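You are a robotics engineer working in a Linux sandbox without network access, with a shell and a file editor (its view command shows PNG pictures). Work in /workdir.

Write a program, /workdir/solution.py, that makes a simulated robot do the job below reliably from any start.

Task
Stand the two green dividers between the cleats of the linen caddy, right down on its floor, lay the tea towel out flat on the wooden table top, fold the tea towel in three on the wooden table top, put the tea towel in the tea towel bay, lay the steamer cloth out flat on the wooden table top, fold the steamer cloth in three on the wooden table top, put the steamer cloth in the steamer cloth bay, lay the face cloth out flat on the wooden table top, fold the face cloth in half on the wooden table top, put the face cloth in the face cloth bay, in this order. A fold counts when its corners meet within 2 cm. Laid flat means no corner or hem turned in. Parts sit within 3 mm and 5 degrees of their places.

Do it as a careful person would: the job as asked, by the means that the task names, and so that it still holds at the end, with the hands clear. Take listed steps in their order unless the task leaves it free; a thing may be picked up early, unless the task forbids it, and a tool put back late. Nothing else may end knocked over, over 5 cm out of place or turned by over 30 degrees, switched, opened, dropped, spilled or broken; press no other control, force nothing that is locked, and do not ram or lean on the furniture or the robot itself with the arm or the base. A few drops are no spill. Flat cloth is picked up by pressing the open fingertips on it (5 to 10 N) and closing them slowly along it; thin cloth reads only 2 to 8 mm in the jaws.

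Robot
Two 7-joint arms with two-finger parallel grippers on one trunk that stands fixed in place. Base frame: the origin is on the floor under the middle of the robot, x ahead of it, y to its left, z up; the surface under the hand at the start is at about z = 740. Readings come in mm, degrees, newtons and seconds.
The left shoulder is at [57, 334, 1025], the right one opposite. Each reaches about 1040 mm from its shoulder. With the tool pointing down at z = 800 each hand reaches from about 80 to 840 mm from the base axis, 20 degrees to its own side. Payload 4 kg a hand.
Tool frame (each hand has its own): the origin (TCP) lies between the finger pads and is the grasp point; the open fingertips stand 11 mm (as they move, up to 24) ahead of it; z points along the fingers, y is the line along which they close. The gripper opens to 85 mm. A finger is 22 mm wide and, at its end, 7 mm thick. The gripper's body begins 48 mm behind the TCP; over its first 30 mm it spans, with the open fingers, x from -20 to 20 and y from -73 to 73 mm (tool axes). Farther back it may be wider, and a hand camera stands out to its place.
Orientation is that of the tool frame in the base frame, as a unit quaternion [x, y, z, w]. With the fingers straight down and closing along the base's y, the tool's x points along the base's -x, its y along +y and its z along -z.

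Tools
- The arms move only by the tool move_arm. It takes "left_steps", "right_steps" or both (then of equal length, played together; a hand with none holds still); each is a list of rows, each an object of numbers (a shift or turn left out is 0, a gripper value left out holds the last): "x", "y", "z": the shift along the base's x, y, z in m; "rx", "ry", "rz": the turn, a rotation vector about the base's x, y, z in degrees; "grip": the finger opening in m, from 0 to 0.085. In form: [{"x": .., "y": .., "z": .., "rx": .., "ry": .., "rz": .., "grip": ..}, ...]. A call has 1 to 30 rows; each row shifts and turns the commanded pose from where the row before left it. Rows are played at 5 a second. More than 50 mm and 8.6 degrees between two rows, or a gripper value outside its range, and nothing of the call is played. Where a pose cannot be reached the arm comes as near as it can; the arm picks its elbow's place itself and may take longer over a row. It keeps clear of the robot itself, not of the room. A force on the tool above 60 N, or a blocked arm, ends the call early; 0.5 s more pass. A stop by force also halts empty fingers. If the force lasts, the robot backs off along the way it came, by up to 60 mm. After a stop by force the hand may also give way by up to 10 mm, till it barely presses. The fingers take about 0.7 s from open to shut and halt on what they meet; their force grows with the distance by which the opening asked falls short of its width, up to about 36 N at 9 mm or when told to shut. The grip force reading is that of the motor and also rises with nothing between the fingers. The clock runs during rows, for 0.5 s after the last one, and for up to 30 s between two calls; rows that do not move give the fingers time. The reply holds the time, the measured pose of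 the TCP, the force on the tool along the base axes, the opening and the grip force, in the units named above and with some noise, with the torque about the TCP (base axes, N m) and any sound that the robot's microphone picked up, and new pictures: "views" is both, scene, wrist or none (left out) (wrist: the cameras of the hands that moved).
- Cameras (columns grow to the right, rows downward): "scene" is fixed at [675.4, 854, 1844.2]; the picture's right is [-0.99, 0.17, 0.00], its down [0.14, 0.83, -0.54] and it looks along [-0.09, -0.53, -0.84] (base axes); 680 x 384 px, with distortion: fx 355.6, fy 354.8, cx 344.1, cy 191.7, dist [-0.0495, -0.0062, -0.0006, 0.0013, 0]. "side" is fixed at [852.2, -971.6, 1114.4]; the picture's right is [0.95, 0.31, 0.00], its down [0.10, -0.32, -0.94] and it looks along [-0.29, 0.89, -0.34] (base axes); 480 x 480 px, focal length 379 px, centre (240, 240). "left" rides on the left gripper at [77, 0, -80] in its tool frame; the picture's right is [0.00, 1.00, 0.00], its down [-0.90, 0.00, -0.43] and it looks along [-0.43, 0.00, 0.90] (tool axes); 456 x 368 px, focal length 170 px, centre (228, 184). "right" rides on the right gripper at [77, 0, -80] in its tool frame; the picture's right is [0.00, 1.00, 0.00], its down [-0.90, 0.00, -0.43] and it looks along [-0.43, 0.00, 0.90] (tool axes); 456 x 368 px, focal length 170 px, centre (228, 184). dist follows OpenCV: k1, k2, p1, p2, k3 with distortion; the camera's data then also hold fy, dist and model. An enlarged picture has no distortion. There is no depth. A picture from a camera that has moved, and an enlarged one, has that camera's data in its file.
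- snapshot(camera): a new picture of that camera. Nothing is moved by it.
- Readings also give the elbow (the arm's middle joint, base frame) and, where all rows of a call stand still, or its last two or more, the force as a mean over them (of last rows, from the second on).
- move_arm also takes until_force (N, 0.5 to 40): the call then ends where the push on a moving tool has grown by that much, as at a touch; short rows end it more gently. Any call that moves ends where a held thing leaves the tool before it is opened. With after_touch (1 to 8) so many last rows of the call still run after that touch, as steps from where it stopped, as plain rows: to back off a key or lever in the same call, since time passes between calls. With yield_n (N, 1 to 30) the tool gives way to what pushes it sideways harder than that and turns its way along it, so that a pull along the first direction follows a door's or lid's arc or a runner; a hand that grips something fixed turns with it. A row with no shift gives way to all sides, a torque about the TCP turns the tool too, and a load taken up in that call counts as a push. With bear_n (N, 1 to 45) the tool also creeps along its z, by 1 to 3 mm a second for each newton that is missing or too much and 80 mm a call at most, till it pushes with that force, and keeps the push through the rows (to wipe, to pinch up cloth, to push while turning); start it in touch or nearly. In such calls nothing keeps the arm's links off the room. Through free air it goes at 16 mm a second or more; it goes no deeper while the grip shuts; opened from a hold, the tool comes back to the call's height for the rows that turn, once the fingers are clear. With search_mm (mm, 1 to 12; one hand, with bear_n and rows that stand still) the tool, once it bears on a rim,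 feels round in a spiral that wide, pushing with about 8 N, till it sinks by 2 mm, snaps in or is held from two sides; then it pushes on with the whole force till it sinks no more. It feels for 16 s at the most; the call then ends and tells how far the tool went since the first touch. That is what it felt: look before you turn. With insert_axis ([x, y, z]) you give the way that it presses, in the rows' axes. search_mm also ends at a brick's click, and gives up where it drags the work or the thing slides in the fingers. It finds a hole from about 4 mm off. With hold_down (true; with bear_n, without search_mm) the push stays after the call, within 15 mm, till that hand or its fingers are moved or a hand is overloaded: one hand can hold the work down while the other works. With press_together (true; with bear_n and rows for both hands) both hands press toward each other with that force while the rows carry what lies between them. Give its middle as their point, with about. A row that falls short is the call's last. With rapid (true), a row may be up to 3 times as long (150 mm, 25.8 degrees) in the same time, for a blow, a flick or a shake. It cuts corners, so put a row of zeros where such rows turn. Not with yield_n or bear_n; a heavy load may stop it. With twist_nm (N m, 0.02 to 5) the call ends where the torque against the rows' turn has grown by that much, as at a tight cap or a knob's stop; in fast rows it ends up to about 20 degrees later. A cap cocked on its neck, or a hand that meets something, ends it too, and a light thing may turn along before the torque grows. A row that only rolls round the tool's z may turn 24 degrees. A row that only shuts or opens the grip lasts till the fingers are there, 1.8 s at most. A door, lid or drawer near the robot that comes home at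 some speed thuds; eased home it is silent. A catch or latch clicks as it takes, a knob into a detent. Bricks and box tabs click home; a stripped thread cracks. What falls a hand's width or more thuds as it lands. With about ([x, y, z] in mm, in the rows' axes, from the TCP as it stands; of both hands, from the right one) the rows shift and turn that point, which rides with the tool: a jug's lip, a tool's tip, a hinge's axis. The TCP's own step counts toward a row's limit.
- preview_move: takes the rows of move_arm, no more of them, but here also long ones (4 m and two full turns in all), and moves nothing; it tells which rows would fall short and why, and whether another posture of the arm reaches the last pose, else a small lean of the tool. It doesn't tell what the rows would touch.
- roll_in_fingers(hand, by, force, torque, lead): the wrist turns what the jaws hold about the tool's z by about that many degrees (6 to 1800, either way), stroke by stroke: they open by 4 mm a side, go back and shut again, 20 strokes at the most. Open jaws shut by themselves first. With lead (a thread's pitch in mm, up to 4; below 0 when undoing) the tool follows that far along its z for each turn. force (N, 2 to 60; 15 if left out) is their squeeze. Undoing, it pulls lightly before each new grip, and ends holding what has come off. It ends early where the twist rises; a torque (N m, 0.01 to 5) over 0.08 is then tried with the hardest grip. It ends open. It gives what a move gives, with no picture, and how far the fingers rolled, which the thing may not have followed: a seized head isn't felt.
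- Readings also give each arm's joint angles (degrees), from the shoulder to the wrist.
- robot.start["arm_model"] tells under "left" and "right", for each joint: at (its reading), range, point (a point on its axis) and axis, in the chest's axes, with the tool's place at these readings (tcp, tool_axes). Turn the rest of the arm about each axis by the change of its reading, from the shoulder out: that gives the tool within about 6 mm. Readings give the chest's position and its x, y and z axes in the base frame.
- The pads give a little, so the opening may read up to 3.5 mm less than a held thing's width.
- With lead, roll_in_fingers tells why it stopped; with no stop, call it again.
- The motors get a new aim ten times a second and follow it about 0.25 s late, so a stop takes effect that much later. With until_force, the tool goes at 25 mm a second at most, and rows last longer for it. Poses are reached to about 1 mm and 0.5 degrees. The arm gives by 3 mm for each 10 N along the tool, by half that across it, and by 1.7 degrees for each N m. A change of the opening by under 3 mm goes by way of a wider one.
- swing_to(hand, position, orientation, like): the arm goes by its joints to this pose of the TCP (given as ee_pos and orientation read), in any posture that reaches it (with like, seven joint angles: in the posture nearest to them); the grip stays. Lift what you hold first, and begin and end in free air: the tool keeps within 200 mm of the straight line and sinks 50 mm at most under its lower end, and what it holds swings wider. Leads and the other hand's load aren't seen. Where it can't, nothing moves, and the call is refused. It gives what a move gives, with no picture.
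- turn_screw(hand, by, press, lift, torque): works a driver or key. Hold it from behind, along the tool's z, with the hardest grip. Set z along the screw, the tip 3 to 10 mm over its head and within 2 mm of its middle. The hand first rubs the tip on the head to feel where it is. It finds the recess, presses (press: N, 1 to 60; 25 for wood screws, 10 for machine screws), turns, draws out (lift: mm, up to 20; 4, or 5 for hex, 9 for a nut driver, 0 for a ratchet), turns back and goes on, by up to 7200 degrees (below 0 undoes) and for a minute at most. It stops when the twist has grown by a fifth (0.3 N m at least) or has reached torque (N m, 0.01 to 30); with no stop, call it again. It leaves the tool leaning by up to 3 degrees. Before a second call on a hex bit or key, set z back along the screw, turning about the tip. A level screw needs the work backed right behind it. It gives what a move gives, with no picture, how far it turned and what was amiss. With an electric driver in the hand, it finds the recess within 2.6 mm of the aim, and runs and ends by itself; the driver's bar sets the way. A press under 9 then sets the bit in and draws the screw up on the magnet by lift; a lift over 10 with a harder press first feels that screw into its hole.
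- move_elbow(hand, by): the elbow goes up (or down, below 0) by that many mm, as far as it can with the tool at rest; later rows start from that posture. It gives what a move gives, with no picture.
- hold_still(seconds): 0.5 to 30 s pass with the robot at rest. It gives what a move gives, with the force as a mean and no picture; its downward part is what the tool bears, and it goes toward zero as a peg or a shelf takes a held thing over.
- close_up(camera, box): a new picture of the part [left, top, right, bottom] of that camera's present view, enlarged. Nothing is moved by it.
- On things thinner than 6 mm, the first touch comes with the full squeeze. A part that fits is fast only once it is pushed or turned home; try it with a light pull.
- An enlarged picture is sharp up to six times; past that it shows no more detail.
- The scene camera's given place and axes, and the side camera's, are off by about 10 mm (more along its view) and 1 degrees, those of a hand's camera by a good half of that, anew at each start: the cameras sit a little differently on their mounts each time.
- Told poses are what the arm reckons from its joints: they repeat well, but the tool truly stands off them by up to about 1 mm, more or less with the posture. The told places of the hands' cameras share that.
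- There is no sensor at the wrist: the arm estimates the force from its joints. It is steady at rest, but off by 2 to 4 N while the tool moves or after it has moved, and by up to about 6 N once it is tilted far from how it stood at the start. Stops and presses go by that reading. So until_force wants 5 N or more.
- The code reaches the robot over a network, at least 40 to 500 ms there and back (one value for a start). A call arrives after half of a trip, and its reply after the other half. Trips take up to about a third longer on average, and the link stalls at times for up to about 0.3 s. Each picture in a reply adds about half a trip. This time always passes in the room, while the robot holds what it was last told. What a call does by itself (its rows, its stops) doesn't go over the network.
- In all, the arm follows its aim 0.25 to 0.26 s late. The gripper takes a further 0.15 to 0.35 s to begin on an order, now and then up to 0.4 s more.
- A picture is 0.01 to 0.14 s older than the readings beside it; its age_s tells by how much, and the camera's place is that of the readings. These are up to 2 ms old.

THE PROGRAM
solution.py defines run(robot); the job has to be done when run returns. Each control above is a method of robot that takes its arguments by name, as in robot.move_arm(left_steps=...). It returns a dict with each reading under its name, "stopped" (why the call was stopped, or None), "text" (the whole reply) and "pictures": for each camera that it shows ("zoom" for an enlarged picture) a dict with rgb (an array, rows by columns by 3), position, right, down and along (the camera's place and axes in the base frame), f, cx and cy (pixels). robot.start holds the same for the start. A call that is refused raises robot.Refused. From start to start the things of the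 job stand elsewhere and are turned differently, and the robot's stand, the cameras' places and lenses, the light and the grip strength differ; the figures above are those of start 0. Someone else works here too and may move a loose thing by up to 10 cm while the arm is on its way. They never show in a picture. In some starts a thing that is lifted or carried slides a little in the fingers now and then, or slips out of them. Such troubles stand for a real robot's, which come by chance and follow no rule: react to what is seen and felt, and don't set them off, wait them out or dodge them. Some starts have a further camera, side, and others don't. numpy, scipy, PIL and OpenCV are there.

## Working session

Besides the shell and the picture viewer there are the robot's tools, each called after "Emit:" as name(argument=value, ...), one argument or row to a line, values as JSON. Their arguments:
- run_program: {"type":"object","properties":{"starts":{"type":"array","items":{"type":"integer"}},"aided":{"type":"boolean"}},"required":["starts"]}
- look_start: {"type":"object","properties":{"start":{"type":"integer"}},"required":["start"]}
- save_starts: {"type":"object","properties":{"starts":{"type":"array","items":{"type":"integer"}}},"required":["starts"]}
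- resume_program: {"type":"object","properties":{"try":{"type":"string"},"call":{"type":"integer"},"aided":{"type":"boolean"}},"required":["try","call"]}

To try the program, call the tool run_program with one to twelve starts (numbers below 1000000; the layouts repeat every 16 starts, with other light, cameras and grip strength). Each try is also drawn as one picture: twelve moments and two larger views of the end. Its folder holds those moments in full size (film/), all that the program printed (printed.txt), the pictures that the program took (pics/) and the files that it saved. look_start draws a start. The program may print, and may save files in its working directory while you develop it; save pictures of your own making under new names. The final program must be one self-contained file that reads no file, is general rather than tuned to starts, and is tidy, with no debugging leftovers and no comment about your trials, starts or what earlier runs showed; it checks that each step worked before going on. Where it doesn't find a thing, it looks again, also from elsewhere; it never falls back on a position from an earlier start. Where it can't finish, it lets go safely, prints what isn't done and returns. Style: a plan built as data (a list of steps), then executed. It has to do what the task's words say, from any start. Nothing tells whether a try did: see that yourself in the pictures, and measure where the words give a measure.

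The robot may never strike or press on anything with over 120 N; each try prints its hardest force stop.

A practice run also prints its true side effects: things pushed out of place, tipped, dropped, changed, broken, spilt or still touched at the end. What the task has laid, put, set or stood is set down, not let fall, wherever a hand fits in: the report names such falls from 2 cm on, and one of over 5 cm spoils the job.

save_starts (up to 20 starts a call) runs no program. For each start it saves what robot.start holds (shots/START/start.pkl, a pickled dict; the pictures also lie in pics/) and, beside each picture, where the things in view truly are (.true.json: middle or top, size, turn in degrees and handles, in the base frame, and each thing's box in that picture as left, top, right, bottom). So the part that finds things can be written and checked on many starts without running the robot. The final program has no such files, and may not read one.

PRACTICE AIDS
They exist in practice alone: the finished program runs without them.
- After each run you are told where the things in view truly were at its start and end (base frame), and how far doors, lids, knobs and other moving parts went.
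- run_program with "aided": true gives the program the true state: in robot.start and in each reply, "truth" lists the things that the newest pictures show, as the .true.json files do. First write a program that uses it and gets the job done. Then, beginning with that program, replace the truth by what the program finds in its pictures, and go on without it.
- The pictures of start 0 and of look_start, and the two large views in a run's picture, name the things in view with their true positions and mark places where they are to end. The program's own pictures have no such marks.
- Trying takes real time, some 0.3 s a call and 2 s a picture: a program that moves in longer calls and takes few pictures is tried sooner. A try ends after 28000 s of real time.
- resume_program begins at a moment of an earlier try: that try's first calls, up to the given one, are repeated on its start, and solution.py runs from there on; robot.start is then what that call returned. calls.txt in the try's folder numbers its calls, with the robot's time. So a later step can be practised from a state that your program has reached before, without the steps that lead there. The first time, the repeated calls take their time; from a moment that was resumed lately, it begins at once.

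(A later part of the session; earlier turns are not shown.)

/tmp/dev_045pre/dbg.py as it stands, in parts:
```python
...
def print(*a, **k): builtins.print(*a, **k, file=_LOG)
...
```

```bash
cd /workdir; cat > solution.py <<'EOF'
import time
def run(robot):
    t=time.time(); robot.hold_still(seconds=4); print(round(t)%10000, round(time.time())%10000)
EOF
grep -v "^  #" runs/045_start103/log.txt | head -20 | cut -c1-200; grep "^  #" runs/045_start103/log.txt | sed -n 1,75p | cut -c1-130
```

```text
     STOP stopped in row 7 (left hand): the force on the tool changed by as much as was asked; the commanded pose now li
DONE 38 find the table and the caddy
     STOP stopped in row 5 (right hand): the force on the tool changed by as much as was asked; the commanded pose now l
     STOP stopped in row 7 (right hand): the force on the tool changed by as much as was asked; the commanded pose now l
TROUBLE Trouble 100 stand a divider between the far cleats the divider did not go down between the cleats
stand a divider between the far cleats: the divider did not go down between the cleats
     STOP stopped in row 7 (right hand): the force on the tool changed by as much as was asked; the commanded pose now l
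DONE 149 stand a divider between the far cleats
     STOP stopped in row 7 (right hand): the force on the tool changed by as much as was asked; the commanded pose now l
DONE 202 stand a divider between the near cleats
LOOK 0 lay_flat tea towel area 0.28 sides [150. 303. 120. 250.] fault 80 [[392, 504, 767], [369, 453, 741], [503, 223, 741], [414, 363, 771]] open 0.26 top 800 sides [143, 62, 266, 169]
STROKE take [('left', [489.0, 225.0], 68, 0)] turn 10 end [778. 608.] cost 31
OPEN hang_by_tip [3.7] 
NOTE grip [(2.5, 24)]
STROKE unpinch [('left', [489.0, 225.0], 68, 20)] turn 10 end [778. 608.] cost 31
     ! left hand out of reach, approached as far as the arm can: row 8 (row 8: joint 4 at its end (1 is at the shoulder); short by 3.0 mm and 0.0 degrees)
LOOK 1 lay_flat face cloth area 0.40 sides [261. 122. 188. 142.] fault 41 [[691, 268, 743], [725, 174, 743], [896, 134, 743], [789, 313, 744]] open 0.38 top 790 sides [108, 100, 176, 209]
STROKE take [('left', [890.0, 146.0], 29, 32)] turn 61 end [650. 488.] cost 62
OPEN hang_by_tip [6.5] 
NOTE grip [(5.3, 24)]
  #1 t=7.0 real=11 swing_to 0  L [520.2, 400.1, 1129.5] F[-0.6, -0.8, -0.4] o85.2/0 j[-10, 8, 1, 85, -4, 69, 12]
  #2 t=15.8 real=27 swing_to 0  R [520.2, -249.8, 1130.0] F[1.2, -0.3, 0.0] o85.2/0 j[13, 8, 1, 85, 4, 69, -13]
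  #5 t=20.8 real=37 move_arm 12  L [611.2, 387.4, 972.8] F[-0.5, 0.0, -0.1] o85.2/0 j[11, 34, 15, 76, 6, 67, -76] | R [591.4, -252
  #8 t=25.6 real=46 move_arm 12  L [478.7, 380.0, 934.6] F[-0.8, 0.5, -1.0] o85.2/0 j[-31, 11, -24, 125, 3, 20, 5] | R [458.4, -26
  #11 t=30.2 real=54 move_arm 12  L [660.8, 371.1, 952.9] F[-1.9, 1.3, 0.4] o85.2/0 j[-30, 50, -43, 60, 18, 75, 70] | R [640.0, -2
  #14 t=33.8 real=60 move_arm 7  L [645.6, 334.6, 786.3] F[-1.0, 1.3, 0.8] o0.0/19 j[-16, 57, -32, 73, 31, 58, 54]
  #15 t=36.2 real=64 move_arm 11 {'until_force': 7} L [646.7, 336.4, 763.2] F[-0.9, 1.3, 1.4] o0.0/19 j[-16, 59, -31, 74, 32, 56, 
  #16 t=37.9 real=68 move_arm 4  L [645.0, 336.0, 936.3] F[-0.1, -0.2, 0.1] o0.0/19 j[-16, 47, -35, 64, 25, 76, 60]
  #17 t=45.2 real=82 move_arm 22  R [583.9, -325.1, 988.9] F[0.8, 0.3, -0.6] o85.2/0 j[-9, 33, -8, 73, -4, 75, 94]
  #20 t=50.7 real=94 move_arm 14  R [542.9, -26.0, 1064.6] F[0.4, -0.4, -1.7] o85.2/0 j[42, 29, 11, 65, 1, 76, -33]
  #22 t=53.5 real=100 move_arm 6  R [548.9, -18.7, 949.3] F[1.0, -1.8, 0.0] o85.2/0 j[43, 34, 11, 78, 1, 58, -39]
  #25 t=57.2 real=108 move_arm 4  R [558.8, -19.0, 819.7] F[1.2, 1.1, -3.5] o23.2/0 j[36, 50, 8, 73, -7, 58, -32]
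  #26 t=58.6 real=111 move_arm 2  R [556.9, -18.6, 814.8] F[1.5, -1.1, -1.5] o23.2/0 j[36, 50, 8, 73, -7, 57, -32]
  #27 t=60.0 real=113 move_arm 2  R [558.8, -19.1, 815.5] F[0.8, -0.4, -2.4] o23.2/0 j[35, 50, 7, 72, -7, 58, -32]
  #28 t=61.4 real=115 move_arm 2  R [558.0, -19.0, 815.4] F[0.7, -0.9, -1.0] o23.2/0 j[36, 50, 8, 73, -7, 57, -32]
  #30 t=64.1 real=121 move_arm 6 {'until_force': 7} R [558.0, -19.3, 786.3] F[-0.6, 0.2, 0.1] o23.2/0 j[35, 52, 7, 74, -7, 54, -31
  #31 t=65.5 real=124 move_arm 2  R [558.1, -18.7, 788.2] F[-0.1, 0.0, -0.1] o23.2/0 j[36, 52, 7, 74, -7, 54, -31]
  #32 t=66.8 real=126 move_arm 2  R [557.8, -19.2, 786.7] F[0.0, 0.1, -0.2] o23.2/0 j[36, 52, 7, 74, -7, 54, -31]
  #33 t=68.7 real=130 move_arm 2  R [557.9, -19.2, 787.0] F[0.4, 0.1, -2.5] o12.1/24 j[36, 53, 7, 73, -7, 55, -32]
  #34 t=72.7 real=137 move_arm 15  R [637.8, -263.0, 843.8] F[-0.1, 0.8, -2.1] o12.1/24 j[1, 38, -12, 97, 27, 28, 59]
  #35 t=74.0 real=140 move_arm 2  R [637.0, -261.5, 842.9] F[-0.1, 0.7, -2.6] o12.1/24 j[2, 39, -12, 97, 27, 28, 59]
  #36 t=75.3 real=142 move_arm 2  R [636.6, -263.0, 842.8] F[0.4, 0.5, -2.7] o12.1/24 j[2, 38, -11, 98, 28, 28, 59]
  #37 t=76.6 real=144 move_arm 2  R [637.5, -262.5, 842.2] F[-0.1, -0.8, -2.1] o12.1/24 j[2, 38, -11, 98, 28, 27, 58]
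  #38 t=79.8 real=150 move_arm 11 {'until_force': 14} R [635.0, -259.8, 825.8] F[5.2, -2.0, 0.6] o12.1/23 j[1, 40, -12, 99, 27, 24
  #39 t=81.9 real=156 move_arm 6 {'until_force': 14} R [648.1, -260.7, 818.0] F[3.8, -1.6, 1.8] o12.1/24 j[-4, 53, -21, 70, 18, 60
  #40 t=83.8 real=160 move_arm 7 {'until_force': 14} R [648.1, -260.4, 812.9] F[4.7, -0.5, -0.6] o12.1/24 j[-4, 53, -21, 70, 19, 6
  #41 t=86.1 real=164 move_arm 7  R [650.3, -261.2, 859.6] F[2.3, 0.0, -11.1] o12.4/24 j[-4, 50, -21, 68, 18, 66, 72]
  #42 t=89.4 real=171 move_arm 12  L [510.7, 177.4, 1101.4] F[-0.9, -0.2, -1.4] o85.2/0 j[5, 20, -22, 73, 10, 84, -26]
  #44 t=92.7 real=178 move_arm 8  L [542.8, 419.6, 970.1] F[-1.8, 0.5, -1.1] o85.2/0 j[-24, 23, -18, 94, 7, 54, 5]
  #45 t=96.2 real=185 move_arm 13  R [540.6, -42.2, 808.1] F[0.8, 0.8, -0.4] o12.1/24 j[31, 48, 1, 80, -1, 53, -29]
  #46 t=98.6 real=189 move_arm 10 {'until_force': 9} R [541.3, -42.2, 786.6] F[1.7, 0.8, 0.4] o12.1/24 j[31, 50, 1, 80, -1, 50, -3
  #47 t=100.5 real=193 move_arm 3  R [541.2, -42.7, 856.2] F[2.4, 0.8, -1.3] o30.4/0 j[31, 44, 1, 77, -1, 59, -30]
  #48 t=104.2 real=199 move_arm 14  R [581.9, -327.4, 989.5] F[1.6, -0.5, -0.8] o85.2/0 j[-19, 34, -26, 74, 6, 74, 86]
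  #51 t=109.6 real=208 move_arm 14  R [553.8, -26.2, 1064.6] F[2.5, -1.1, -2.4] o85.2/0 j[33, 31, -4, 63, 9, 77, -37]
  #53 t=112.7 real=214 move_arm 6  R [510.3, -41.9, 949.6] F[1.2, 1.2, -0.3] o85.2/0 j[35, 29, -3, 88, 11, 54, -43]
  #56 t=116.2 real=220 move_arm 4  R [542.4, -44.1, 819.1] F[0.2, -0.2, -0.1] o23.2/0 j[27, 47, -6, 79, 5, 54, -34]
  #57 t=117.6 real=222 move_arm 2  R [541.4, -43.4, 815.4] F[0.4, 0.4, 0.3] o23.2/0 j[28, 47, -5, 79, 5, 54, -34]
  #59 t=120.3 real=227 move_arm 6 {'until_force': 7} R [541.4, -42.0, 787.2] F[1.4, 0.6, 0.4] o23.2/0 j[28, 50, -5, 81, 6, 50, -34
  #60 t=121.6 real=229 move_arm 2  R [541.2, -43.6, 787.0] F[1.0, 1.3, -1.8] o23.2/0 j[27, 50, -6, 80, 5, 50, -34]
  #61 t=123.4 real=231 move_arm 2  R [541.3, -43.5, 787.1] F[1.2, 1.5, -2.3] o12.1/24 j[27, 50, -6, 80, 5, 50, -34]
  #62 t=127.1 real=239 move_arm 14  R [639.4, -265.5, 843.7] F[-0.4, 2.2, -1.0] o12.1/24 j[-3, 40, -19, 97, 38, 31, 48]
  #63 t=128.5 real=241 move_arm 2  R [639.6, -265.7, 843.2] F[-0.1, 1.3, -1.9] o12.1/24 j[-3, 40, -20, 97, 38, 31, 48]
  #64 t=131.8 real=246 move_arm 12 {'until_force': 14} R [636.7, -262.2, 824.4] F[4.8, 0.1, 0.4] o12.1/24 j[-4, 41, -19, 99, 38, 2
  #65 t=133.9 real=252 move_arm 6 {'until_force': 14} R [649.3, -264.3, 816.5] F[2.3, 0.6, -0.4] o12.1/24 j[-8, 55, -29, 70, 26, 6
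  #66 t=136.3 real=256 move_arm 7 {'until_force': 14} R [651.5, -263.5, 792.9] F[-4.0, -1.1, 5.3] o12.1/24 j[-7, 56, -28, 70, 27, 
  #67 t=138.6 real=259 move_arm 3  R [651.3, -264.1, 859.8] F[1.2, -1.9, -2.8] o30.4/0 j[-7, 52, -30, 67, 25, 67, 66]
  #68 t=140.7 real=262 move_arm 6  R [585.7, -328.1, 989.4] F[1.1, -0.5, -0.8] o84.9/0 j[-25, 38, -38, 72, 14, 76, 80]
  #70 t=145.4 real=270 move_arm 14  R [649.6, -261.8, 837.3] F[3.2, 0.8, -2.2] o0.0/17 j[2, 50, -9, 70, 8, 61, -13]
  #71 t=148.0 real=274 move_arm 7 {'until_force': 10} R [648.8, -263.0, 812.7] F[0.1, -0.6, -1.1] o0.0/17 j[2, 52, -9, 71, 8, 58, 
  #72 t=149.4 real=277 move_arm 2  R [649.4, -261.8, 882.0] F[2.1, -0.7, -2.6] o0.0/17 j[2, 47, -9, 67, 7, 67, -13]
  #73 t=153.3 real=282 move_arm 14  R [580.8, -325.2, 989.0] F[-0.4, -1.4, -1.6] o85.2/0 j[-25, 36, -38, 74, 14, 75, 80]
  #76 t=158.6 real=291 move_arm 14  R [548.5, -25.5, 1064.8] F[0.3, -0.4, 0.1] o85.2/0 j[27, 31, -15, 64, 16, 77, -42]
  #78 t=161.6 real=297 move_arm 6  R [505.5, 101.2, 949.7] F[1.2, 1.1, -1.5] o85.2/0 j[40, 41, -15, 67, 20, 65, -49]
  #81 t=165.2 real=304 move_arm 4  R [504.0, 106.2, 819.1] F[3.1, 0.0, 0.3] o23.2/0 j[36, 56, -18, 63, 16, 64, -47]
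  #82 t=166.6 real=306 move_arm 2  R [505.3, 107.3, 815.1] F[2.0, 0.6, 0.8] o23.2/0 j[37, 56, -18, 62, 16, 64, -46]
  #83 t=167.9 real=308 move_arm 2  R [505.3, 107.2, 815.4] F[2.5, 1.6, 0.5] o23.2/0 j[37, 56, -18, 62, 16, 64, -47]
  #84 t=169.3 real=311 move_arm 2  R [504.1, 107.8, 815.7] F[3.0, 1.1, -0.2] o23.2/0 j[37, 56, -18, 62, 16, 64, -46]
  #86 t=172.1 real=315 move_arm 6 {'until_force': 7} R [504.7, 106.6, 787.2] F[2.4, -0.9, -0.9] o23.2/0 j[37, 58, -17, 64, 17, 60,
  #87 t=173.4 real=317 move_arm 2  R [504.8, 106.9, 787.4] F[1.3, -0.6, -1.8] o23.2/0 j[37, 58, -17, 63, 17, 61, -46]
  #88 t=175.4 real=321 move_arm 2  R [504.1, 107.5, 787.3] F[1.4, -0.6, -2.7] o12.1/23 j[37, 58, -17, 63, 17, 61, -47]
  #89 t=179.0 real=327 move_arm 13  R [505.3, -260.0, 843.7] F[0.4, 1.5, -1.2] o12.1/24 j[-2, 28, -21, 122, 56, 21, 22]
  #90 t=180.3 real=330 move_arm 2  R [505.2, -260.1, 842.0] F[0.7, 2.2, 0.2] o12.1/24 j[-2, 28, -21, 122, 56, 21, 23]
  #91 t=181.7 real=332 move_arm 2  R [505.7, -260.0, 843.2] F[0.9, 1.5, -0.7] o12.1/24 j[-3, 29, -22, 121, 55, 22, 23]
  #92 t=185.0 real=338 move_arm 12 {'until_force': 14} R [503.1, -257.6, 824.9] F[3.7, -0.2, -0.1] o12.1/24 j[0, 30, -17, 124, 60,
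  #93 t=187.2 real=343 move_arm 6 {'until_force': 14} R [515.4, -258.7, 816.8] F[3.1, -1.6, -0.2] o12.1/24 j[-17, 44, -41, 101, 37
  #94 t=189.5 real=347 move_arm 7 {'until_force': 14} R [516.8, -257.7, 793.2] F[-2.2, -0.3, 6.3] o12.1/24 j[-15, 47, -38, 101, 39
  #95 t=191.9 real=352 move_arm 3  R [517.6, -258.0, 860.3] F[2.8, -0.3, -2.1] o30.4/0 j[-18, 41, -43, 98, 33, 55, 51]
  #96 t=194.0 real=355 move_arm 6  R [579.9, -326.4, 988.3] F[0.2, 0.4, -1.3] o85.2/0 j[-30, 40, -50, 73, 23, 78, 73]
  #98 t=198.7 real=363 move_arm 14  R [514.7, -258.9, 836.4] F[2.2, 0.7, -1.0] o0.0/20 j[-5, 37, -20, 100, 17, 46, -25]
  #99 t=201.1 real=367 move_arm 7 {'until_force': 10} R [513.8, -258.3, 812.7] F[1.2, 0.1, 1.2] o0.0/19 j[-4, 39, -19, 102, 18, 42
  #100 t=202.4 real=371 move_arm 2  R [514.0, -259.6, 882.4] F[1.4, 0.6, -1.2] o0.0/20 j[-6, 32, -21, 97, 14, 53, -23]
  #101 t=205.1 real=376 move_arm 8  L [605.3, 297.8, 1151.7] F[-1.8, 0.6, -0.5] o85.2/0 j[-4, 31, -17, 46, 10, 98, -8] | R [536.0,
  #103 t=208.3 real=382 move_arm 8  L [386.6, 341.3, 1122.7] F[-0.1, 0.5, -0.1] o85.2/0 j[-18, -2, -15, 94, -1, 82, 3] | R [535.5,
  #106 t=214.4 real=396 move_arm 12  L [471.0, 232.3, 822.9] F[-1.2, 1.5, -0.7] o36.9/0 j[6, 33, -10, 109, 9, 39, -89] | R [535.5,
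  #108 t=216.6 real=402 move_arm 3  L [472.3, 232.3, 767.0] F[-0.1, 0.5, 0.8] o36.9/0 j[8, 40, -8, 111, 10, 30, -90]
```

Emit:
run_program(
  starts=[0],
  aided=true,
)

```text
start 0: the program ran to its end; ended at 5 s after 1 calls; force stops 0; side effects: none; picture: runs/046_start0/film.png
truly, at the start (base frame, mm): caddy divider middle [584.0, 6.0, 761.0], turned 3.0 degrees; caddy divider middle [542.0, -59.0, 761.0], turned -1.0 degrees; tea towel middle [402.0, 385.0, 756.0], its own corners [[360.0, 509.0, 759.0], [326.0, 453.0, 741.0], [536.0, 284.0, 741.0], [403.0, 390.0, 768.0]], 26% lying open; wooden table top top [651.0, 150.0, 740.0], turned -90.0 degrees; tea towel bay top [434.0, -260.0, 746.0], turned -90.0 degrees; steamer cloth middle [671.0, 411.0, 756.0], its own corners [[641.0, 472.0, 743.0], [671.0, 373.0, 741.0], [701.0, 314.0, 741.0], [711.0, 525.0, 741.0]], 32% lying open; steamer cloth bay top [588.0, -260.0, 746.0], turned -90.0 degrees; face cloth middle [764.0, 107.0, 757.0], its own corners [[705.0, 182.0, 743.0], [727.0, 60.0, 743.0], [847.0, 4.0, 743.0], [809.0, 192.0, 744.0]], 34% lying open; face cloth bay top [738.0, -260.0, 746.0], turned -90.0 degrees; linen caddy middle [584.0, -260.0, 762.0], turned -90.0 degrees
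truly, at the end (base frame, mm): caddy divider middle [584.0, 6.0, 761.0], turned 3.0 degrees; caddy divider middle [542.0, -59.0, 761.0], turned -1.0 degrees; tea towel middle [402.0, 385.0, 756.0], its own corners [[360.0, 509.0, 759.0], [326.0, 453.0, 741.0], [536.0, 284.0, 741.0], [403.0, 390.0, 768.0]], 26% lying open; wooden table top top [651.0, 150.0, 740.0], turned -90.0 degrees; tea towel bay top [434.0, -260.0, 746.0], turned -90.0 degrees; steamer cloth middle [671.0, 411.0, 756.0], its own corners [[641.0, 472.0, 743.0], [671.0, 373.0, 741.0], [701.0, 314.0, 741.0], [711.0, 525.0, 741.0]], 32% lying open; steamer cloth bay top [588.0, -260.0, 746.0], turned -90.0 degrees; face cloth middle [764.0, 107.0, 757.0], its own corners [[705.0, 182.0, 743.0], [727.0, 60.0, 743.0], [847.0, 4.0, 743.0], [809.0, 192.0, 744.0]], 34% lying open; face cloth bay top [738.0, -260.0, 746.0], turned -90.0 degrees; linen caddy middle [584.0, -260.0, 762.0], turned -90.0 degrees
9008 9013
```

Emit:
run_program(
  starts=[1],
  aided=true,
)

```text
start 1: the program ran to its end; ended at 5 s after 1 calls; force stops 0; side effects: none; picture: runs/047_start1/film.png
truly, at the start (base frame, mm): caddy divider middle [426.0, 251.0, 761.0], turned -7.0 degrees; caddy divider middle [562.0, 132.0, 761.0], turned 7.0 degrees; tea towel middle [367.0, 515.0, 755.0], its own corners [[320.0, 645.0, 767.0], [302.0, 588.0, 742.0], [484.0, 471.0, 741.0], [397.0, 474.0, 757.0]], 25% lying open; wooden table top top [601.0, 300.0, 740.0], turned -90.0 degrees; tea towel bay top [384.0, -110.0, 746.0], turned -90.0 degrees; steamer cloth middle [616.0, 584.0, 759.0], its own corners [[567.0, 629.0, 741.0], [621.0, 532.0, 741.0], [577.0, 552.0, 796.0], [621.0, 700.0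, 741.0]], 25% lying open; steamer cloth bay top [538.0, -110.0, 746.0], turned -90.0 degrees; face cloth middle [761.0, 302.0, 759.0], its own corners [[675.0, 337.0, 743.0], [718.0, 263.0, 744.0], [882.0, 239.0, 743.0], [752.0, 400.0, 745.0]], 37% lying open; face cloth bay top [688.0, -110.0, 746.0], turned -90.0 degrees; orange t-shirt middle [607.0, -513.0, 778.0], its own corners (two of the hem, then the upper outer ends) [[591.0, -556.0, 746.0], [594.0, -490.0, 746.0], [590.0, -423.0, 746.0], [646.0, -571.0, 746.0]], the middle of its top edge [611.0, -476.0, 793.0], 18% lying open; washing basket middle [503.0, -505.0, 777.0], turned -90.0 degrees; orange t-shirt middle [405.0, -494.0, 777.0], its own corners (two of the hem, then the upper outer ends) [[335.0, -496.0, 747.0], [396.0, -497.0, 746.0], [435.0, -591.0, 746.0], [348.0, -416.0, 751.0]], the middle of its top edge [490.0, -493.0, 748.0], 19% lying open; linen caddy middle [534.0, -110.0, 762.0], turned -90.0 degrees
truly, at the end (base frame, mm): caddy divider middle [426.0, 251.0, 761.0], turned -7.0 degrees; caddy divider middle [562.0, 132.0, 761.0], turned 7.0 degrees; tea towel middle [367.0, 515.0, 755.0], its own corners [[320.0, 645.0, 767.0], [302.0, 588.0, 742.0], [484.0, 471.0, 741.0], [397.0, 474.0, 757.0]], 25% lying open; wooden table top top [601.0, 300.0, 740.0], turned -90.0 degrees; tea towel bay top [384.0, -110.0, 746.0], turned -90.0 degrees; steamer cloth middle [616.0, 584.0, 759.0], its own corners [[567.0, 629.0, 741.0], [621.0, 532.0, 741.0], [577.0, 552.0, 796.0], [621.0, 700.0, 741.0]], 25% lying open; steamer cloth bay top [538.0, -110.0, 746.0], turned -90.0 degrees; face cloth middle [761.0, 302.0, 759.0], its own corners [[675.0, 337.0, 743.0], [718.0, 263.0, 744.0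], [882.0, 239.0, 743.0], [752.0, 400.0, 745.0]], 37% lying open; face cloth bay top [688.0, -110.0, 746.0], turned -90.0 degrees; orange t-shirt middle [607.0, -513.0, 778.0], its own corners (two of the hem, then the upper outer ends) [[591.0, -556.0, 746.0], [594.0, -490.0, 746.0], [590.0, -423.0, 746.0], [646.0, -571.0, 746.0]], the middle of its top edge [611.0, -476.0, 793.0], 18% lying open; washing basket middle [503.0, -505.0, 777.0], turned -90.0 degrees; orange t-shirt middle [405.0, -494.0, 777.0], its own corners (two of the hem, then the upper outer ends) [[335.0, -496.0, 747.0], [396.0, -497.0, 746.0], [435.0, -591.0, 746.0], [348.0, -416.0, 751.0]], the middle of its top edge [490.0, -493.0, 748.0], 19% lying open; linen caddy middle [534.0, -110.0, 762.0], turned -90.0 degrees
9060 9065
```

```bash
cd /workdir; for r in 007 008 009 010 011 012 013 014 015 016 039 040 041 042; do for d in runs/${r}_start*; do echo "== $d"; cut -c1-210 $d/printed.txt | head -24; done; done; sed -n 48,80p dev/x14.py | cut -c1-240; cut -c1-240 dev/x15.py
```

```text
== runs/007_start1
0 x 3 12 24 0 high /workdir/runs/007_start1 6094
HELD [1.5, 0.0] [90, 90]
[[359, 409, 753], [366, 198, 741], [387, 363, 741], [582, 337, 741]] 0.48 6164
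== runs/008_start1
1 diag 5 5 30 0 high /workdir/runs/008_start1 6204
HELD [1.5, 0.0] [-44, 46]
[[366, 408, 744], [338, 253, 741], [404, 366, 741], [582, 335, 741]] 0.45 6273
== runs/009_start1
2 y 11 5 30 0 high /workdir/runs/009_start1 6314
HELD [1.5, 0.0] [2, 2]
[[356, 379, 746], [421, 230, 741], [386, 306, 743], [580, 321, 751]] 0.37 6390
== runs/010_start1
3 x 24 12 30 0 iron /workdir/runs/010_start1 6490
HELD [1.2, 1.5] [90, 90]
[[356, 359, 753], [344, 112, 743], [585, 95, 741], [570, 341, 742]] 0.89 6597
== runs/011_start1
4 y 11 24 30 0 iron /workdir/runs/011_start1 6647
HELD [4.8, 5.1] [2, 2]
[[360, 345, 751], [345, 98, 742], [580, 153, 741], [580, 337, 741]] 0.8 6760
== runs/012_start1
5 diag 22 22 30 0 iron /workdir/runs/012_start1 6802
HELD [1.5, 0.0] [-44, 46]
[[365, 260, 770], [303, 273, 741], [413, 333, 740], [558, 304, 742]] 0.39 6935
== runs/013_start1
HELD [2.1, 1.5]
HELD [3.6, 8.1]
== runs/014_start1
0 lead 32 42 0
HELD [4.5, 3.3]
== runs/015_start1
1 lead 40 32 4
HELD [2.7, 3.9]
== runs/016_start1
2 trail 50 42 4
HELD [2.1, 2.1]
== runs/039_start46
before [[442,241,749],[360,235,746],[368,-13,742],[461,-13,741]] [255, 82, 248, 93] 
pinched [[440,220,769],[374,228,741],[369,-3,744],[446,-1,755]] [222, 72, 231, 78] [2.8, 8.7]
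hanging [[443,198,887],[394,214,769],[387,4,818],[446,22,875]] [176, 129, 216, 84] [2.8, 8.7]
down [[616,-150,774],[582,-146,747],[581,-389,747],[612,-368,759]] [219, 44, 243, 39] [2.8, 8.7]
off [[618,-138,765],[578,-129,748],[584,-384,747],[620,-369,773]] [231, 44, 255, 47] [36.1, 35.6]
[117. 291. 120. 282.]
== runs/040_start49
before [ 90. 259.  91. 258.] [[402,362,741],[404,109,741],[475,111,748],[466,360,751]] [65, 253, 71, 249] 
(25, 44.0, 8, 4.0, 7.0) [np.float64(0.6), np.float64(0.2)] [3.3, 3.6]
[3.3, 3.3]
before [ 87. 256.  89. 262.] [[393,362,741],[417,108,741],[476,114,759],[459,361,752]] [67, 255, 62, 248] 
(25, 50.0, 8, 9.0, 7.0) [np.float64(0.5), np.float64(-0.2)] [5.6, 8.2]
[5.3, 7.6]
before [ 87. 258.  91. 259.] [[373,360,741],[397,109,740],[457,111,750],[442,361,754]] [70, 252, 61, 250] 
FAIL AttributeError("'NoneType' object has no attribute 'hover'")
== runs/041_start37
start fault 24 sides [247. 254. 250. 237.] [[644,22,742],[648,274,744],[408,273,746],[434,76,741]] [217, 252, 240, 199] 
rub fault 39 sides [246. 257. 250. 221.] [[642,22,742],[648,274,744],[408,272,746],[464,96,742]] [193, 252, 240, 185] 
hanging at [350. 144.] [[352,30,946],[364,247,947],[321,267,766],[330,49,784]] [165, 217, 187, 219] 
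flat fault 27 sides [251. 256. 247. 242.] [[758,21,742],[761,270,744],[516,272,746],[547,75,741]] [218, 249, 245, 199] 
hanging at [704. 144.] [[710,45,955],[716,244,951],[687,266,770],[711,58,792]] [164, 199, 185, 211] 
down [[456,43,742],[462,247,742],[632,254,741],[577,48,756]] [122, 204, 170, 214] [2.0, 2.0]
flip fault 28 sides [192. 248. 205. 246.] [[463,30,744],[458,252,741],[630,255,741],[577,48,756]] [116, 222, 172, 214] 
stroke fault 5 sides [189. 247. 204. 246.] [[464,30,743],[458,252,741],[629,255,741],[606,12,751]] [143, 222, 171, 244] 
== runs/042_start37
start fault 24 sides [247. 254. 250. 237.] [[644,22,742],[648,274,744],[408,273,746],[434,76,741]] [217, 252, 240, 199] 
True
flip fault 22 sides [215. 243. 233. 260.] [[439,26,742],[402,273,743],[616,278,741],[597,62,765]] [164, 250, 214, 218] 
        for part in (ops[3:6], ops[5:]):
            arms.move({h: [Pose(arms.aim[h].pos + t.opened(o).pos - t.opened(part[0]).pos + (k / 50, 0, 0), None, o) for k, o in enumerate(part[1:], 1)] for h, t in grip.touches.items()}, 50, bear_n=grip.bite.force); shot()
        say(v, zs, [arms.opening(h) for h in HANDS])
        now = dict(arms.aim)
        arms.move({h: raised(p, 25) for h, p in now.items()}, 60); shot(); say([arms.opening(h) for h in HANDS])
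        arms.move({h: raised(p, 3) for h, p in now.items()}, 60)
        grip.smooth_down(16 * lead)
        rows.append(np.hstack(row['left'] + row['right']))
    cv2.imwrite('/tmp/m.png', np.vstack(rows)[..., ::-1])
def hem_grip(b, cloth, shape, flip=False, flat=0.0):
    fault = turned_in(shape)[0]
    k = int(np.argmin(np.linalg.norm(shape.frame - fault.xy, axis=1)))
    area, margin = work_area(b), 0.7 * inset(cloth)
    hang, near = cloth.length - margin, area.point((-0.15 * area.size[0] - 0.35 * cloth.length, 0))
    lays = [(0, near + (margin + 14) * AHEAD, -AHEAD, hang), (10, near + (hang + flat) * AHEAD, AHEAD, hang)]
    best = None
    for i in (k + 1, k + 2):
        tips = [min(shape.tips, key=lambda t: length(t.xy - shape.frame[j % 4])) for j in (i, i + 1)]
        holds, bite = corner_holds(b, cloth, tips)
        routes = hang_routes(middle_of(holds, bite), across(unit(holds[1].xy - holds[0].xy)) * (-1 if flip else 1), lays)
        if flat:
            for _, r in routes:
                way = unit(r[-1].xy - r[4].xy)
                r[3] = r[4] = r[4]._replace(xy=r[4].xy - flat * way, z=hang + 6)
                r[5] = r[5]._replace(z=hang - 34, xy=r[5].xy + 20 * way)
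        g = choose_grip(b, shape, holds, bite, routes)
        if g and (best is None or g.cost < best.cost): best = g
    return best, hang, margin
def look(b, cloth, tag):
    s = find_cloth(b, cloth); note(b, cloth, '%s fault %d sides %s' % (tag, turned_in(s)[0].depth, np.round(s.sides))); return s
def rub(b, cloth, shape, force, dist=45, start=8):
    f = turned_in(shape)[0]; p = f.xy + f.inward * (f.depth + start)
    hand = 'left' if p[1] > 100 else 'right'
    pose = b.stance(hand, at(p, b.z), b.arms.azimuth(hand, p) + wrap(heading(f.inward) - b.arms.azimuth(hand, p), 180), 0.0, level=True)
    b.travel({h: b.rest(h) for h in HANDS} | {hand: raised(pose, 40, 0.0)})
    b.arms.move({hand: raised(pose, 8)}, 100); b.arms.move({hand: [Pose()] * 6}, bear_n=force)
    b.arms.move({hand: shifted(b.arms.aim[hand], at(dist * f.inward, 0))}, 30, bear_n=force)
    b.arms.move({hand: raised(b.arms.aim[hand], 70)})
def relay(b, cloth, shape, flip=False, flat=0.0):
    grip, hang, margin = hem_grip(b, cloth, shape, flip, flat)
    grip.take(cloth, shape, 35); grip.carry(grip.route[:4], 250)
    span = grip.stretch(grip.route[3], cloth.length - 2 * margin + 25)
    note(b, cloth, 'hanging at %s' % np.round(grip.route[3].xy))
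    down = [s._replace(span=span) for s in grip.route[4:]]
    if not flip: return lay_down(b, cloth, grip, down, hang, [True, True], True)
    grip.carry(down, 200); way = unit(down[-1].xy - down[0].xy); note(b, cloth, 'down', grip)
    grip.let_go(10 * way); b.places[cloth] = down[-1].xy - way * 100
```

```bash
cd /workdir; for r in 013 014 015 016; do echo == $r; ls runs/${r}_start1 | tr '\n' ' '; grep -h "TRUTH\|HELD" runs/${r}_start1/log.txt | sed 's/ outline.*//' | cut -c1-200; done; python3 dev/stows2.py 043 044 2>&1 | tail -60 | cut -c1-170
```

```text
== 013
calls.txt film film.png log.txt looks.pkl pics printed.txt solution.py   TRUTH LOOK before steamer cloth [[313, 339, 753], [318, 98, 744], [562, 93, 741], [554, 345, 741]] open 0.93 top 753.0 sides [241, 241, 244, 252]
  TRUTH LOOK smoothed steamer cloth [[280, 344, 747], [285, 99, 741], [531, 90, 741], [526, 342, 741]] open 0.96 top 752.0 sides [246, 245, 246, 252]
  TRUTH LOOK smoothed2 steamer cloth [[254, 346, 747], [270, 98, 741], [499, 87, 741], [506, 343, 741]] open 0.95 top 753.0 sides [252, 249, 229, 256]
HELD [2.1, 1.5]
  TRUTH pinched steamer cloth [[281, 347, 747], [282, 96, 742], [500, 87, 741], [506, 343, 741]] open 0.86 top 764.0 sides [225, 251, 218, 256]
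  TRUTH landed steamer cloth [[413, 341, 757], [409, 91, 741], [514, 84, 741], [505, 340, 741]] open 0.39 top 760.0 sides [93, 251, 105, 256]
  TRUTH pressed steamer cloth [[417, 341, 761], [413, 91, 741], [516, 85, 740], [507, 340, 741]] open 0.38 top 761.0 sides [92, 251, 103, 255]
  TRUTH LOOK folded steamer cloth [[417, 341, 761], [413, 91, 741], [516, 85, 741], [506, 340, 741]] open 0.38 top 761.0 sides [91, 251, 103, 255]
HELD [3.6, 8.1]
  TRUTH pinched steamer cloth [[434, 315, 758], [424, 110, 748], [517, 118, 744], [505, 307, 741]] open 0.27 top 779.0 sides [73, 205, 93, 189]
  TRUTH lifted steamer cloth [[435, 316, 843], [421, 116, 823], [515, 122, 741], [475, 326, 790]] open 0.27 top 863.0 sides [67, 201, 125, 214]
  TRUTH in steamer cloth [[509, -8, 759], [498, -214, 747], [597, -99, 748], [551, -13, 758]] open 0.27 top 783.0 sides [42, 207, 152, 98]
  TRUTH stowed steamer cloth [[496, 12, 754], [490, -226, 747], [597, -104, 747], [553, -4, 751]] open 0.32 top 777.0 sides [59, 238, 162, 109]
== 014
calls.txt film film.png log.txt pics printed.txt solution.py HELD [4.5, 3.3]
  TRUTH pinched steamer cloth [[417, 340, 762], [412, 91, 741], [514, 87, 741], [501, 339, 741]] open 0.36 top 766.0 sides [87, 250, 102, 252]
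  TRUTH lifted steamer cloth [[497, 21, 828], [498, -232, 822], [525, -251, 775], [513, 4, 747]] open 0.13 top 891.0 sides [84, 253, 57, 257]
  TRUTH in steamer cloth [[508, 17, 760], [503, -232, 749], [503, -248, 747], [519, 4, 747]] open 0.36 top 766.0 sides [21, 249, 16, 253]
  TRUTH stowed steamer cloth [[501, 16, 759], [502, -232, 752], [503, -248, 747], [517, 4, 746]] open 0.39 top 767.0 sides [24, 248, 17, 252]
== 015
calls.txt film film.png log.txt pics printed.txt solution.py HELD [2.7, 3.9]
  TRUTH pinched steamer cloth [[417, 341, 763], [411, 92, 741], [486, 86, 747], [482, 336, 752]] open 0.29 top 776.0 sides [66, 250, 75, 250]
  TRUTH lifted steamer cloth [[491, 20, 817], [502, -228, 803], [510, -239, 874], [515, 12, 879]] open 0.11 top 902.0 sides [67, 249, 72, 251]
  TRUTH in steamer cloth [[500, 19, 768], [499, -230, 746], [562, -238, 749], [567, 13, 752]] open 0.28 top 776.0 sides [69, 250, 64, 251]
  TRUTH stowed steamer cloth [[499, 18, 769], [498, -228, 747], [575, -240, 747], [574, 15, 747]] open 0.35 top 769.0 sides [78, 247, 78, 255]
== 016
calls.txt film film.png log.txt pics printed.txt solution.py HELD [2.1, 2.1]
  TRUTH pinched steamer cloth [[457, 340, 769], [451, 93, 761], [523, 84, 741], [524, 338, 741]] open 0.31 top 778.0 sides [73, 247, 75, 254]
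  TRUTH lifted steamer cloth [[567, 15, 895], [564, -233, 888], [481, -119, 747], [560, 21, 809]] open 0.27 top 903.0 sides [86, 248, 199, 172]
  TRUTH in steamer cloth [[515, 15, 770], [512, -233, 762], [480, -118, 747], [554, 16, 747]] open 0.27 top 788.0 sides [45, 248, 120, 153]
  TRUTH stowed steamer cloth [[490, 11, 748], [498, -232, 750], [480, -118, 747], [561, 15, 747]] open 0.32 top 788.0 sides [71, 243, 115, 156]
043 50 20 fac | L   6> 11 [8.3, 7.6, 7.6, 7.6] | R   6> 11 [4.7, 4.7, 4.7, 4.7] hems [243, 243]
043 58 12 ste | L  93>159 [2.8, 2.5, 2.5, 2.5, 2.5] | R  77> 86 [8.1, 2.5, 2.5, 2.5, 2.5, 2.5] hems [237, 202]
043 62 11 fac | L   9> 16 [7.7, 6.7, 6.4, 6.4] | R  11> 11 [5.8, 5.1, 5.1, 5.1] hems [247, 248]
043 62 30 tea | L 126> 89 [3.5, 3.5, 3.5, 3.5] | R 144>290 [2.6, 2.6, 2.6, 2.6, 2.6] hems [37, 242]
043 62 40 tea | L 119>139 [9.3, 9.3, 9.0, 9.0] | R 115>117 [3.8, 3.5, 3.5, 3.5] hems [244, 239]
043 64 10 ste | L  75> 82 [2.7, 2.7, 2.7, 2.7] | R  80> 86 [3.2, 3.2, 3.2, 3.2] hems [248, 252]
043 65 8 fac | L   7> 10 [10.4, 10.1, 8.7, 8.7] | R   5> 19 [12.3, 11.2, 11.2, 11.2, 11.2] hems [247, 248]
043 65 25 tea | L 109>140 [3.6, 3.2, 3.2, 3.2, 3.2] | R 114>134 [3.2, 3.2, 3.2, 3.2] hems [251, 250]
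043 65 35 ste | L  83> 79 [3.6, 3.2, 3.2, 3.2] | R  83> 89 [3.6, 3.2, 3.2, 3.2] hems [239, 251]
043 67 9 ste | L  81> 88 [3.7, 3.7, 3.7, 3.7] | R  83> 79 [7.5, 4.1, 4.1, 4.1, 4.1] hems [250, 254]
043 67 26 fac | L   5>  6 [7.1, 5.1, 5.1, 5.1, 4.8] | R   8>  8 [11.2, 10.9, 10.9, 10.9] hems [246, 247]
043 68 12 fac | L  11>  2 [8.4, 5.3, 5.3, 5.3, 4.3] | R   3>  3 [6.5, 4.8, 4.8, 4.8] hems [246, 249]
043 68 31 tea | L 115>119 [4.3, 3.6, 3.6, 3.6] | R 111>127 [3.1, 3.1, 2.9, 2.9] hems [257, 238]
043 69 11 tea | L 112>116 [4.3, 4.0, 4.0, 4.0, 4.0] | R 103>120 [3.6, 3.2, 3.2, 3.2] hems [255, 247]
043 69 29 ste | L  87> 93 [4.0, 3.2, 3.2, 3.6] | R  80> 81 [3.6, 3.6, 3.6, 3.6] hems [256, 229]
043 71 33 fac | L   5>  4 [6.8, 6.5, 5.6, 5.6] | R   8>  7 [10.4, 10.0, 10.0, 10.0] hems [248, 247]
043 75 25 tea | L  81> 84 [4.0, 4.0, 4.0, 4.0] | R 108>110 [4.3, 4.0, 4.0, 4.0] hems [245, 242]
043 75 41 ste | L  75> 81 [2.3, 2.3, 2.3, 2.3, 12.5, 12.5, 12.5] | R  68> 66 [3.3, 3.3, 3.3, 3.3] hems [245, 254]
043 77 20 fac | L   8>  9 [5.6, 5.2, 5.2, 5.2] | R   8> 11 [8.0, 6.4, 6.0, 6.0, 4.8, 4.8] hems [250, 245]
044 80 25 fac | L  20> 15 [6.4, 5.3, 5.3, 5.3] | R  12> 21 [8.5, 6.9, 6.9, 6.9, 6.4, 6.4] hems [248, 247]
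044 81 9 tea | L 105>125 [3.2, 3.2, 3.2, 3.2] | R  95>111 [2.4, 2.4, 2.4, 2.4, 12.4, 12.4, 12.4] hems [256, 252]
044 83 7 fac | L   9>  4 [6.6, 4.9, 4.9, 4.9, 4.9] | R   7>  4 [7.7, 7.7, 7.7, 7.7] hems [247, 249]
044 83 15 tea | L 121>147 [3.1, 3.1, 3.1, 3.1] | R 100>106 [7.3, 6.3, 6.3, 6.3] hems [254, 253]
044 83 25 tea | L 115>116 [6.3, 6.3, 6.3, 6.3, 6.3, 6.3] | R 109>147 [8.8, 8.4, 8.4, 3.5] hems [252, 243]
044 86 11 fac | L   3> 20 [8.0, 5.1, 4.8, 4.8] | R   7>  9 [6.1, 4.8, 4.8, 4.5] hems [144, 152]
044 86 21 fac | L  11> 19 [6.4, 6.1, 5.6, 5.6] | R  13>  9 [6.4, 4.8, 4.5, 4.5] hems [245, 249]
044 86 30 tea | L 113> 23 [4.0, 4.0, 4.0, 4.0, 4.0] | R 108>  6 [8.3, 2.4, 2.4, 2.4, 2.4, 2.4] hems [243, 247]
044 87 12 tea | L 103>116 [9.0, 4.3, 4.3, 4.3, 4.3] | R 110>126 [3.1, 3.1, 3.1, 3.1] hems [251, 249]
044 88 12 ste | L  62> 63 [2.9, 2.9, 2.9, 2.9] | R  95>219 [7.2, 6.8, 6.8, 6.8] hems [245, 51]
044 89 6 fac | L   4>  4 [6.0, 5.2, 5.2, 5.2] | R   8>  9 [8.4, 6.0, 6.0, 6.0, 5.6] hems [250, 245]
044 89 18 tea | L 109>113 [5.6, 4.4, 4.4, 4.8] | R 114>117 [7.6, 4.8, 4.0, 4.0, 4.0, 4.0] hems [241, 257]
044 90 24 tea | L 119>107 [8.4, 4.5, 4.5, 4.5, 4.5] | R 112>241 [9.3, 8.7, 8.7, 2.7] hems [55, 236]
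044 91 10 ste | L  79> 88 [2.2, 2.2, 2.2, 2.2, 12.6, 12.6, 12.6] | R  79> 76 [3.3, 3.3, 3.3, 3.3] hems [251, 248]
```

```bash
cd /workdir; S=200 H=230 python3 dev/looks.py 9 045/103:2-19 045/106:1-21; grep -v "^  #" runs/045_start103/log.txt | grep -A12 "LOOK 10 " | cut -c1-220
```

```text
LOOK 10 lay_flat steamer cloth area 0.98 sides [254. 248. 248. 250.] fault 27 [[619, -43, 747], [614, 184, 741], [386, 192, 741], [400, -41, 741]] open 0.93 top 753 sides [219, 227, 228, 233]
STROKE out [('left', [371.0, -56.0], -45, 1)] turn 0 end [428.   0.] cost 3
OPEN stroke_out [80.9] 
LOOK 11 lay_flat steamer cloth area 0.99 sides [252. 250. 250. 251.] fault 25 [[596, -70, 747], [597, 158, 741], [369, 173, 741], [378, -61, 741]] open 0.93 top 752 sides [218, 228, 228, 234]
STROKE take [('right', [592.0, -58.0], 88, 0), ('left', [600.0, 156.0], 88, 0)] turn 2 end [437.  99.] cost 17
OPEN turn_over [2.8, 1.9] 
NOTE grip [(1.9, 24), (1.9, 23)]
LOOK 12 lay_flat steamer cloth area 0.87 sides [208. 255. 232. 251.] fault 23 [[454, -26, 745], [429, 208, 742], [629, 213, 741], [607, -23, 750]] open 0.82 top 755 sides [153, 235, 200, 237]
STROKE out [('right', [636.0, -40.0], 43, 2)] turn 0 end [587.  13.] cost 4
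OPEN stroke_out [73.2] 
TROUBLE Trouble 628 lay_flat the steamer cloth is not to be found on the table
lay_flat: the steamer cloth is not to be found on the table
LOOK 13 lay_flat steamer cloth area 0.36 sides [123. 211. 137. 240.] fault 51 [[534, -339, 747], [462, -184, 770], [558, -303, 746], [568, -313, 746]] open 0.27 top 829 sides [43, 172, 155, 14]
```

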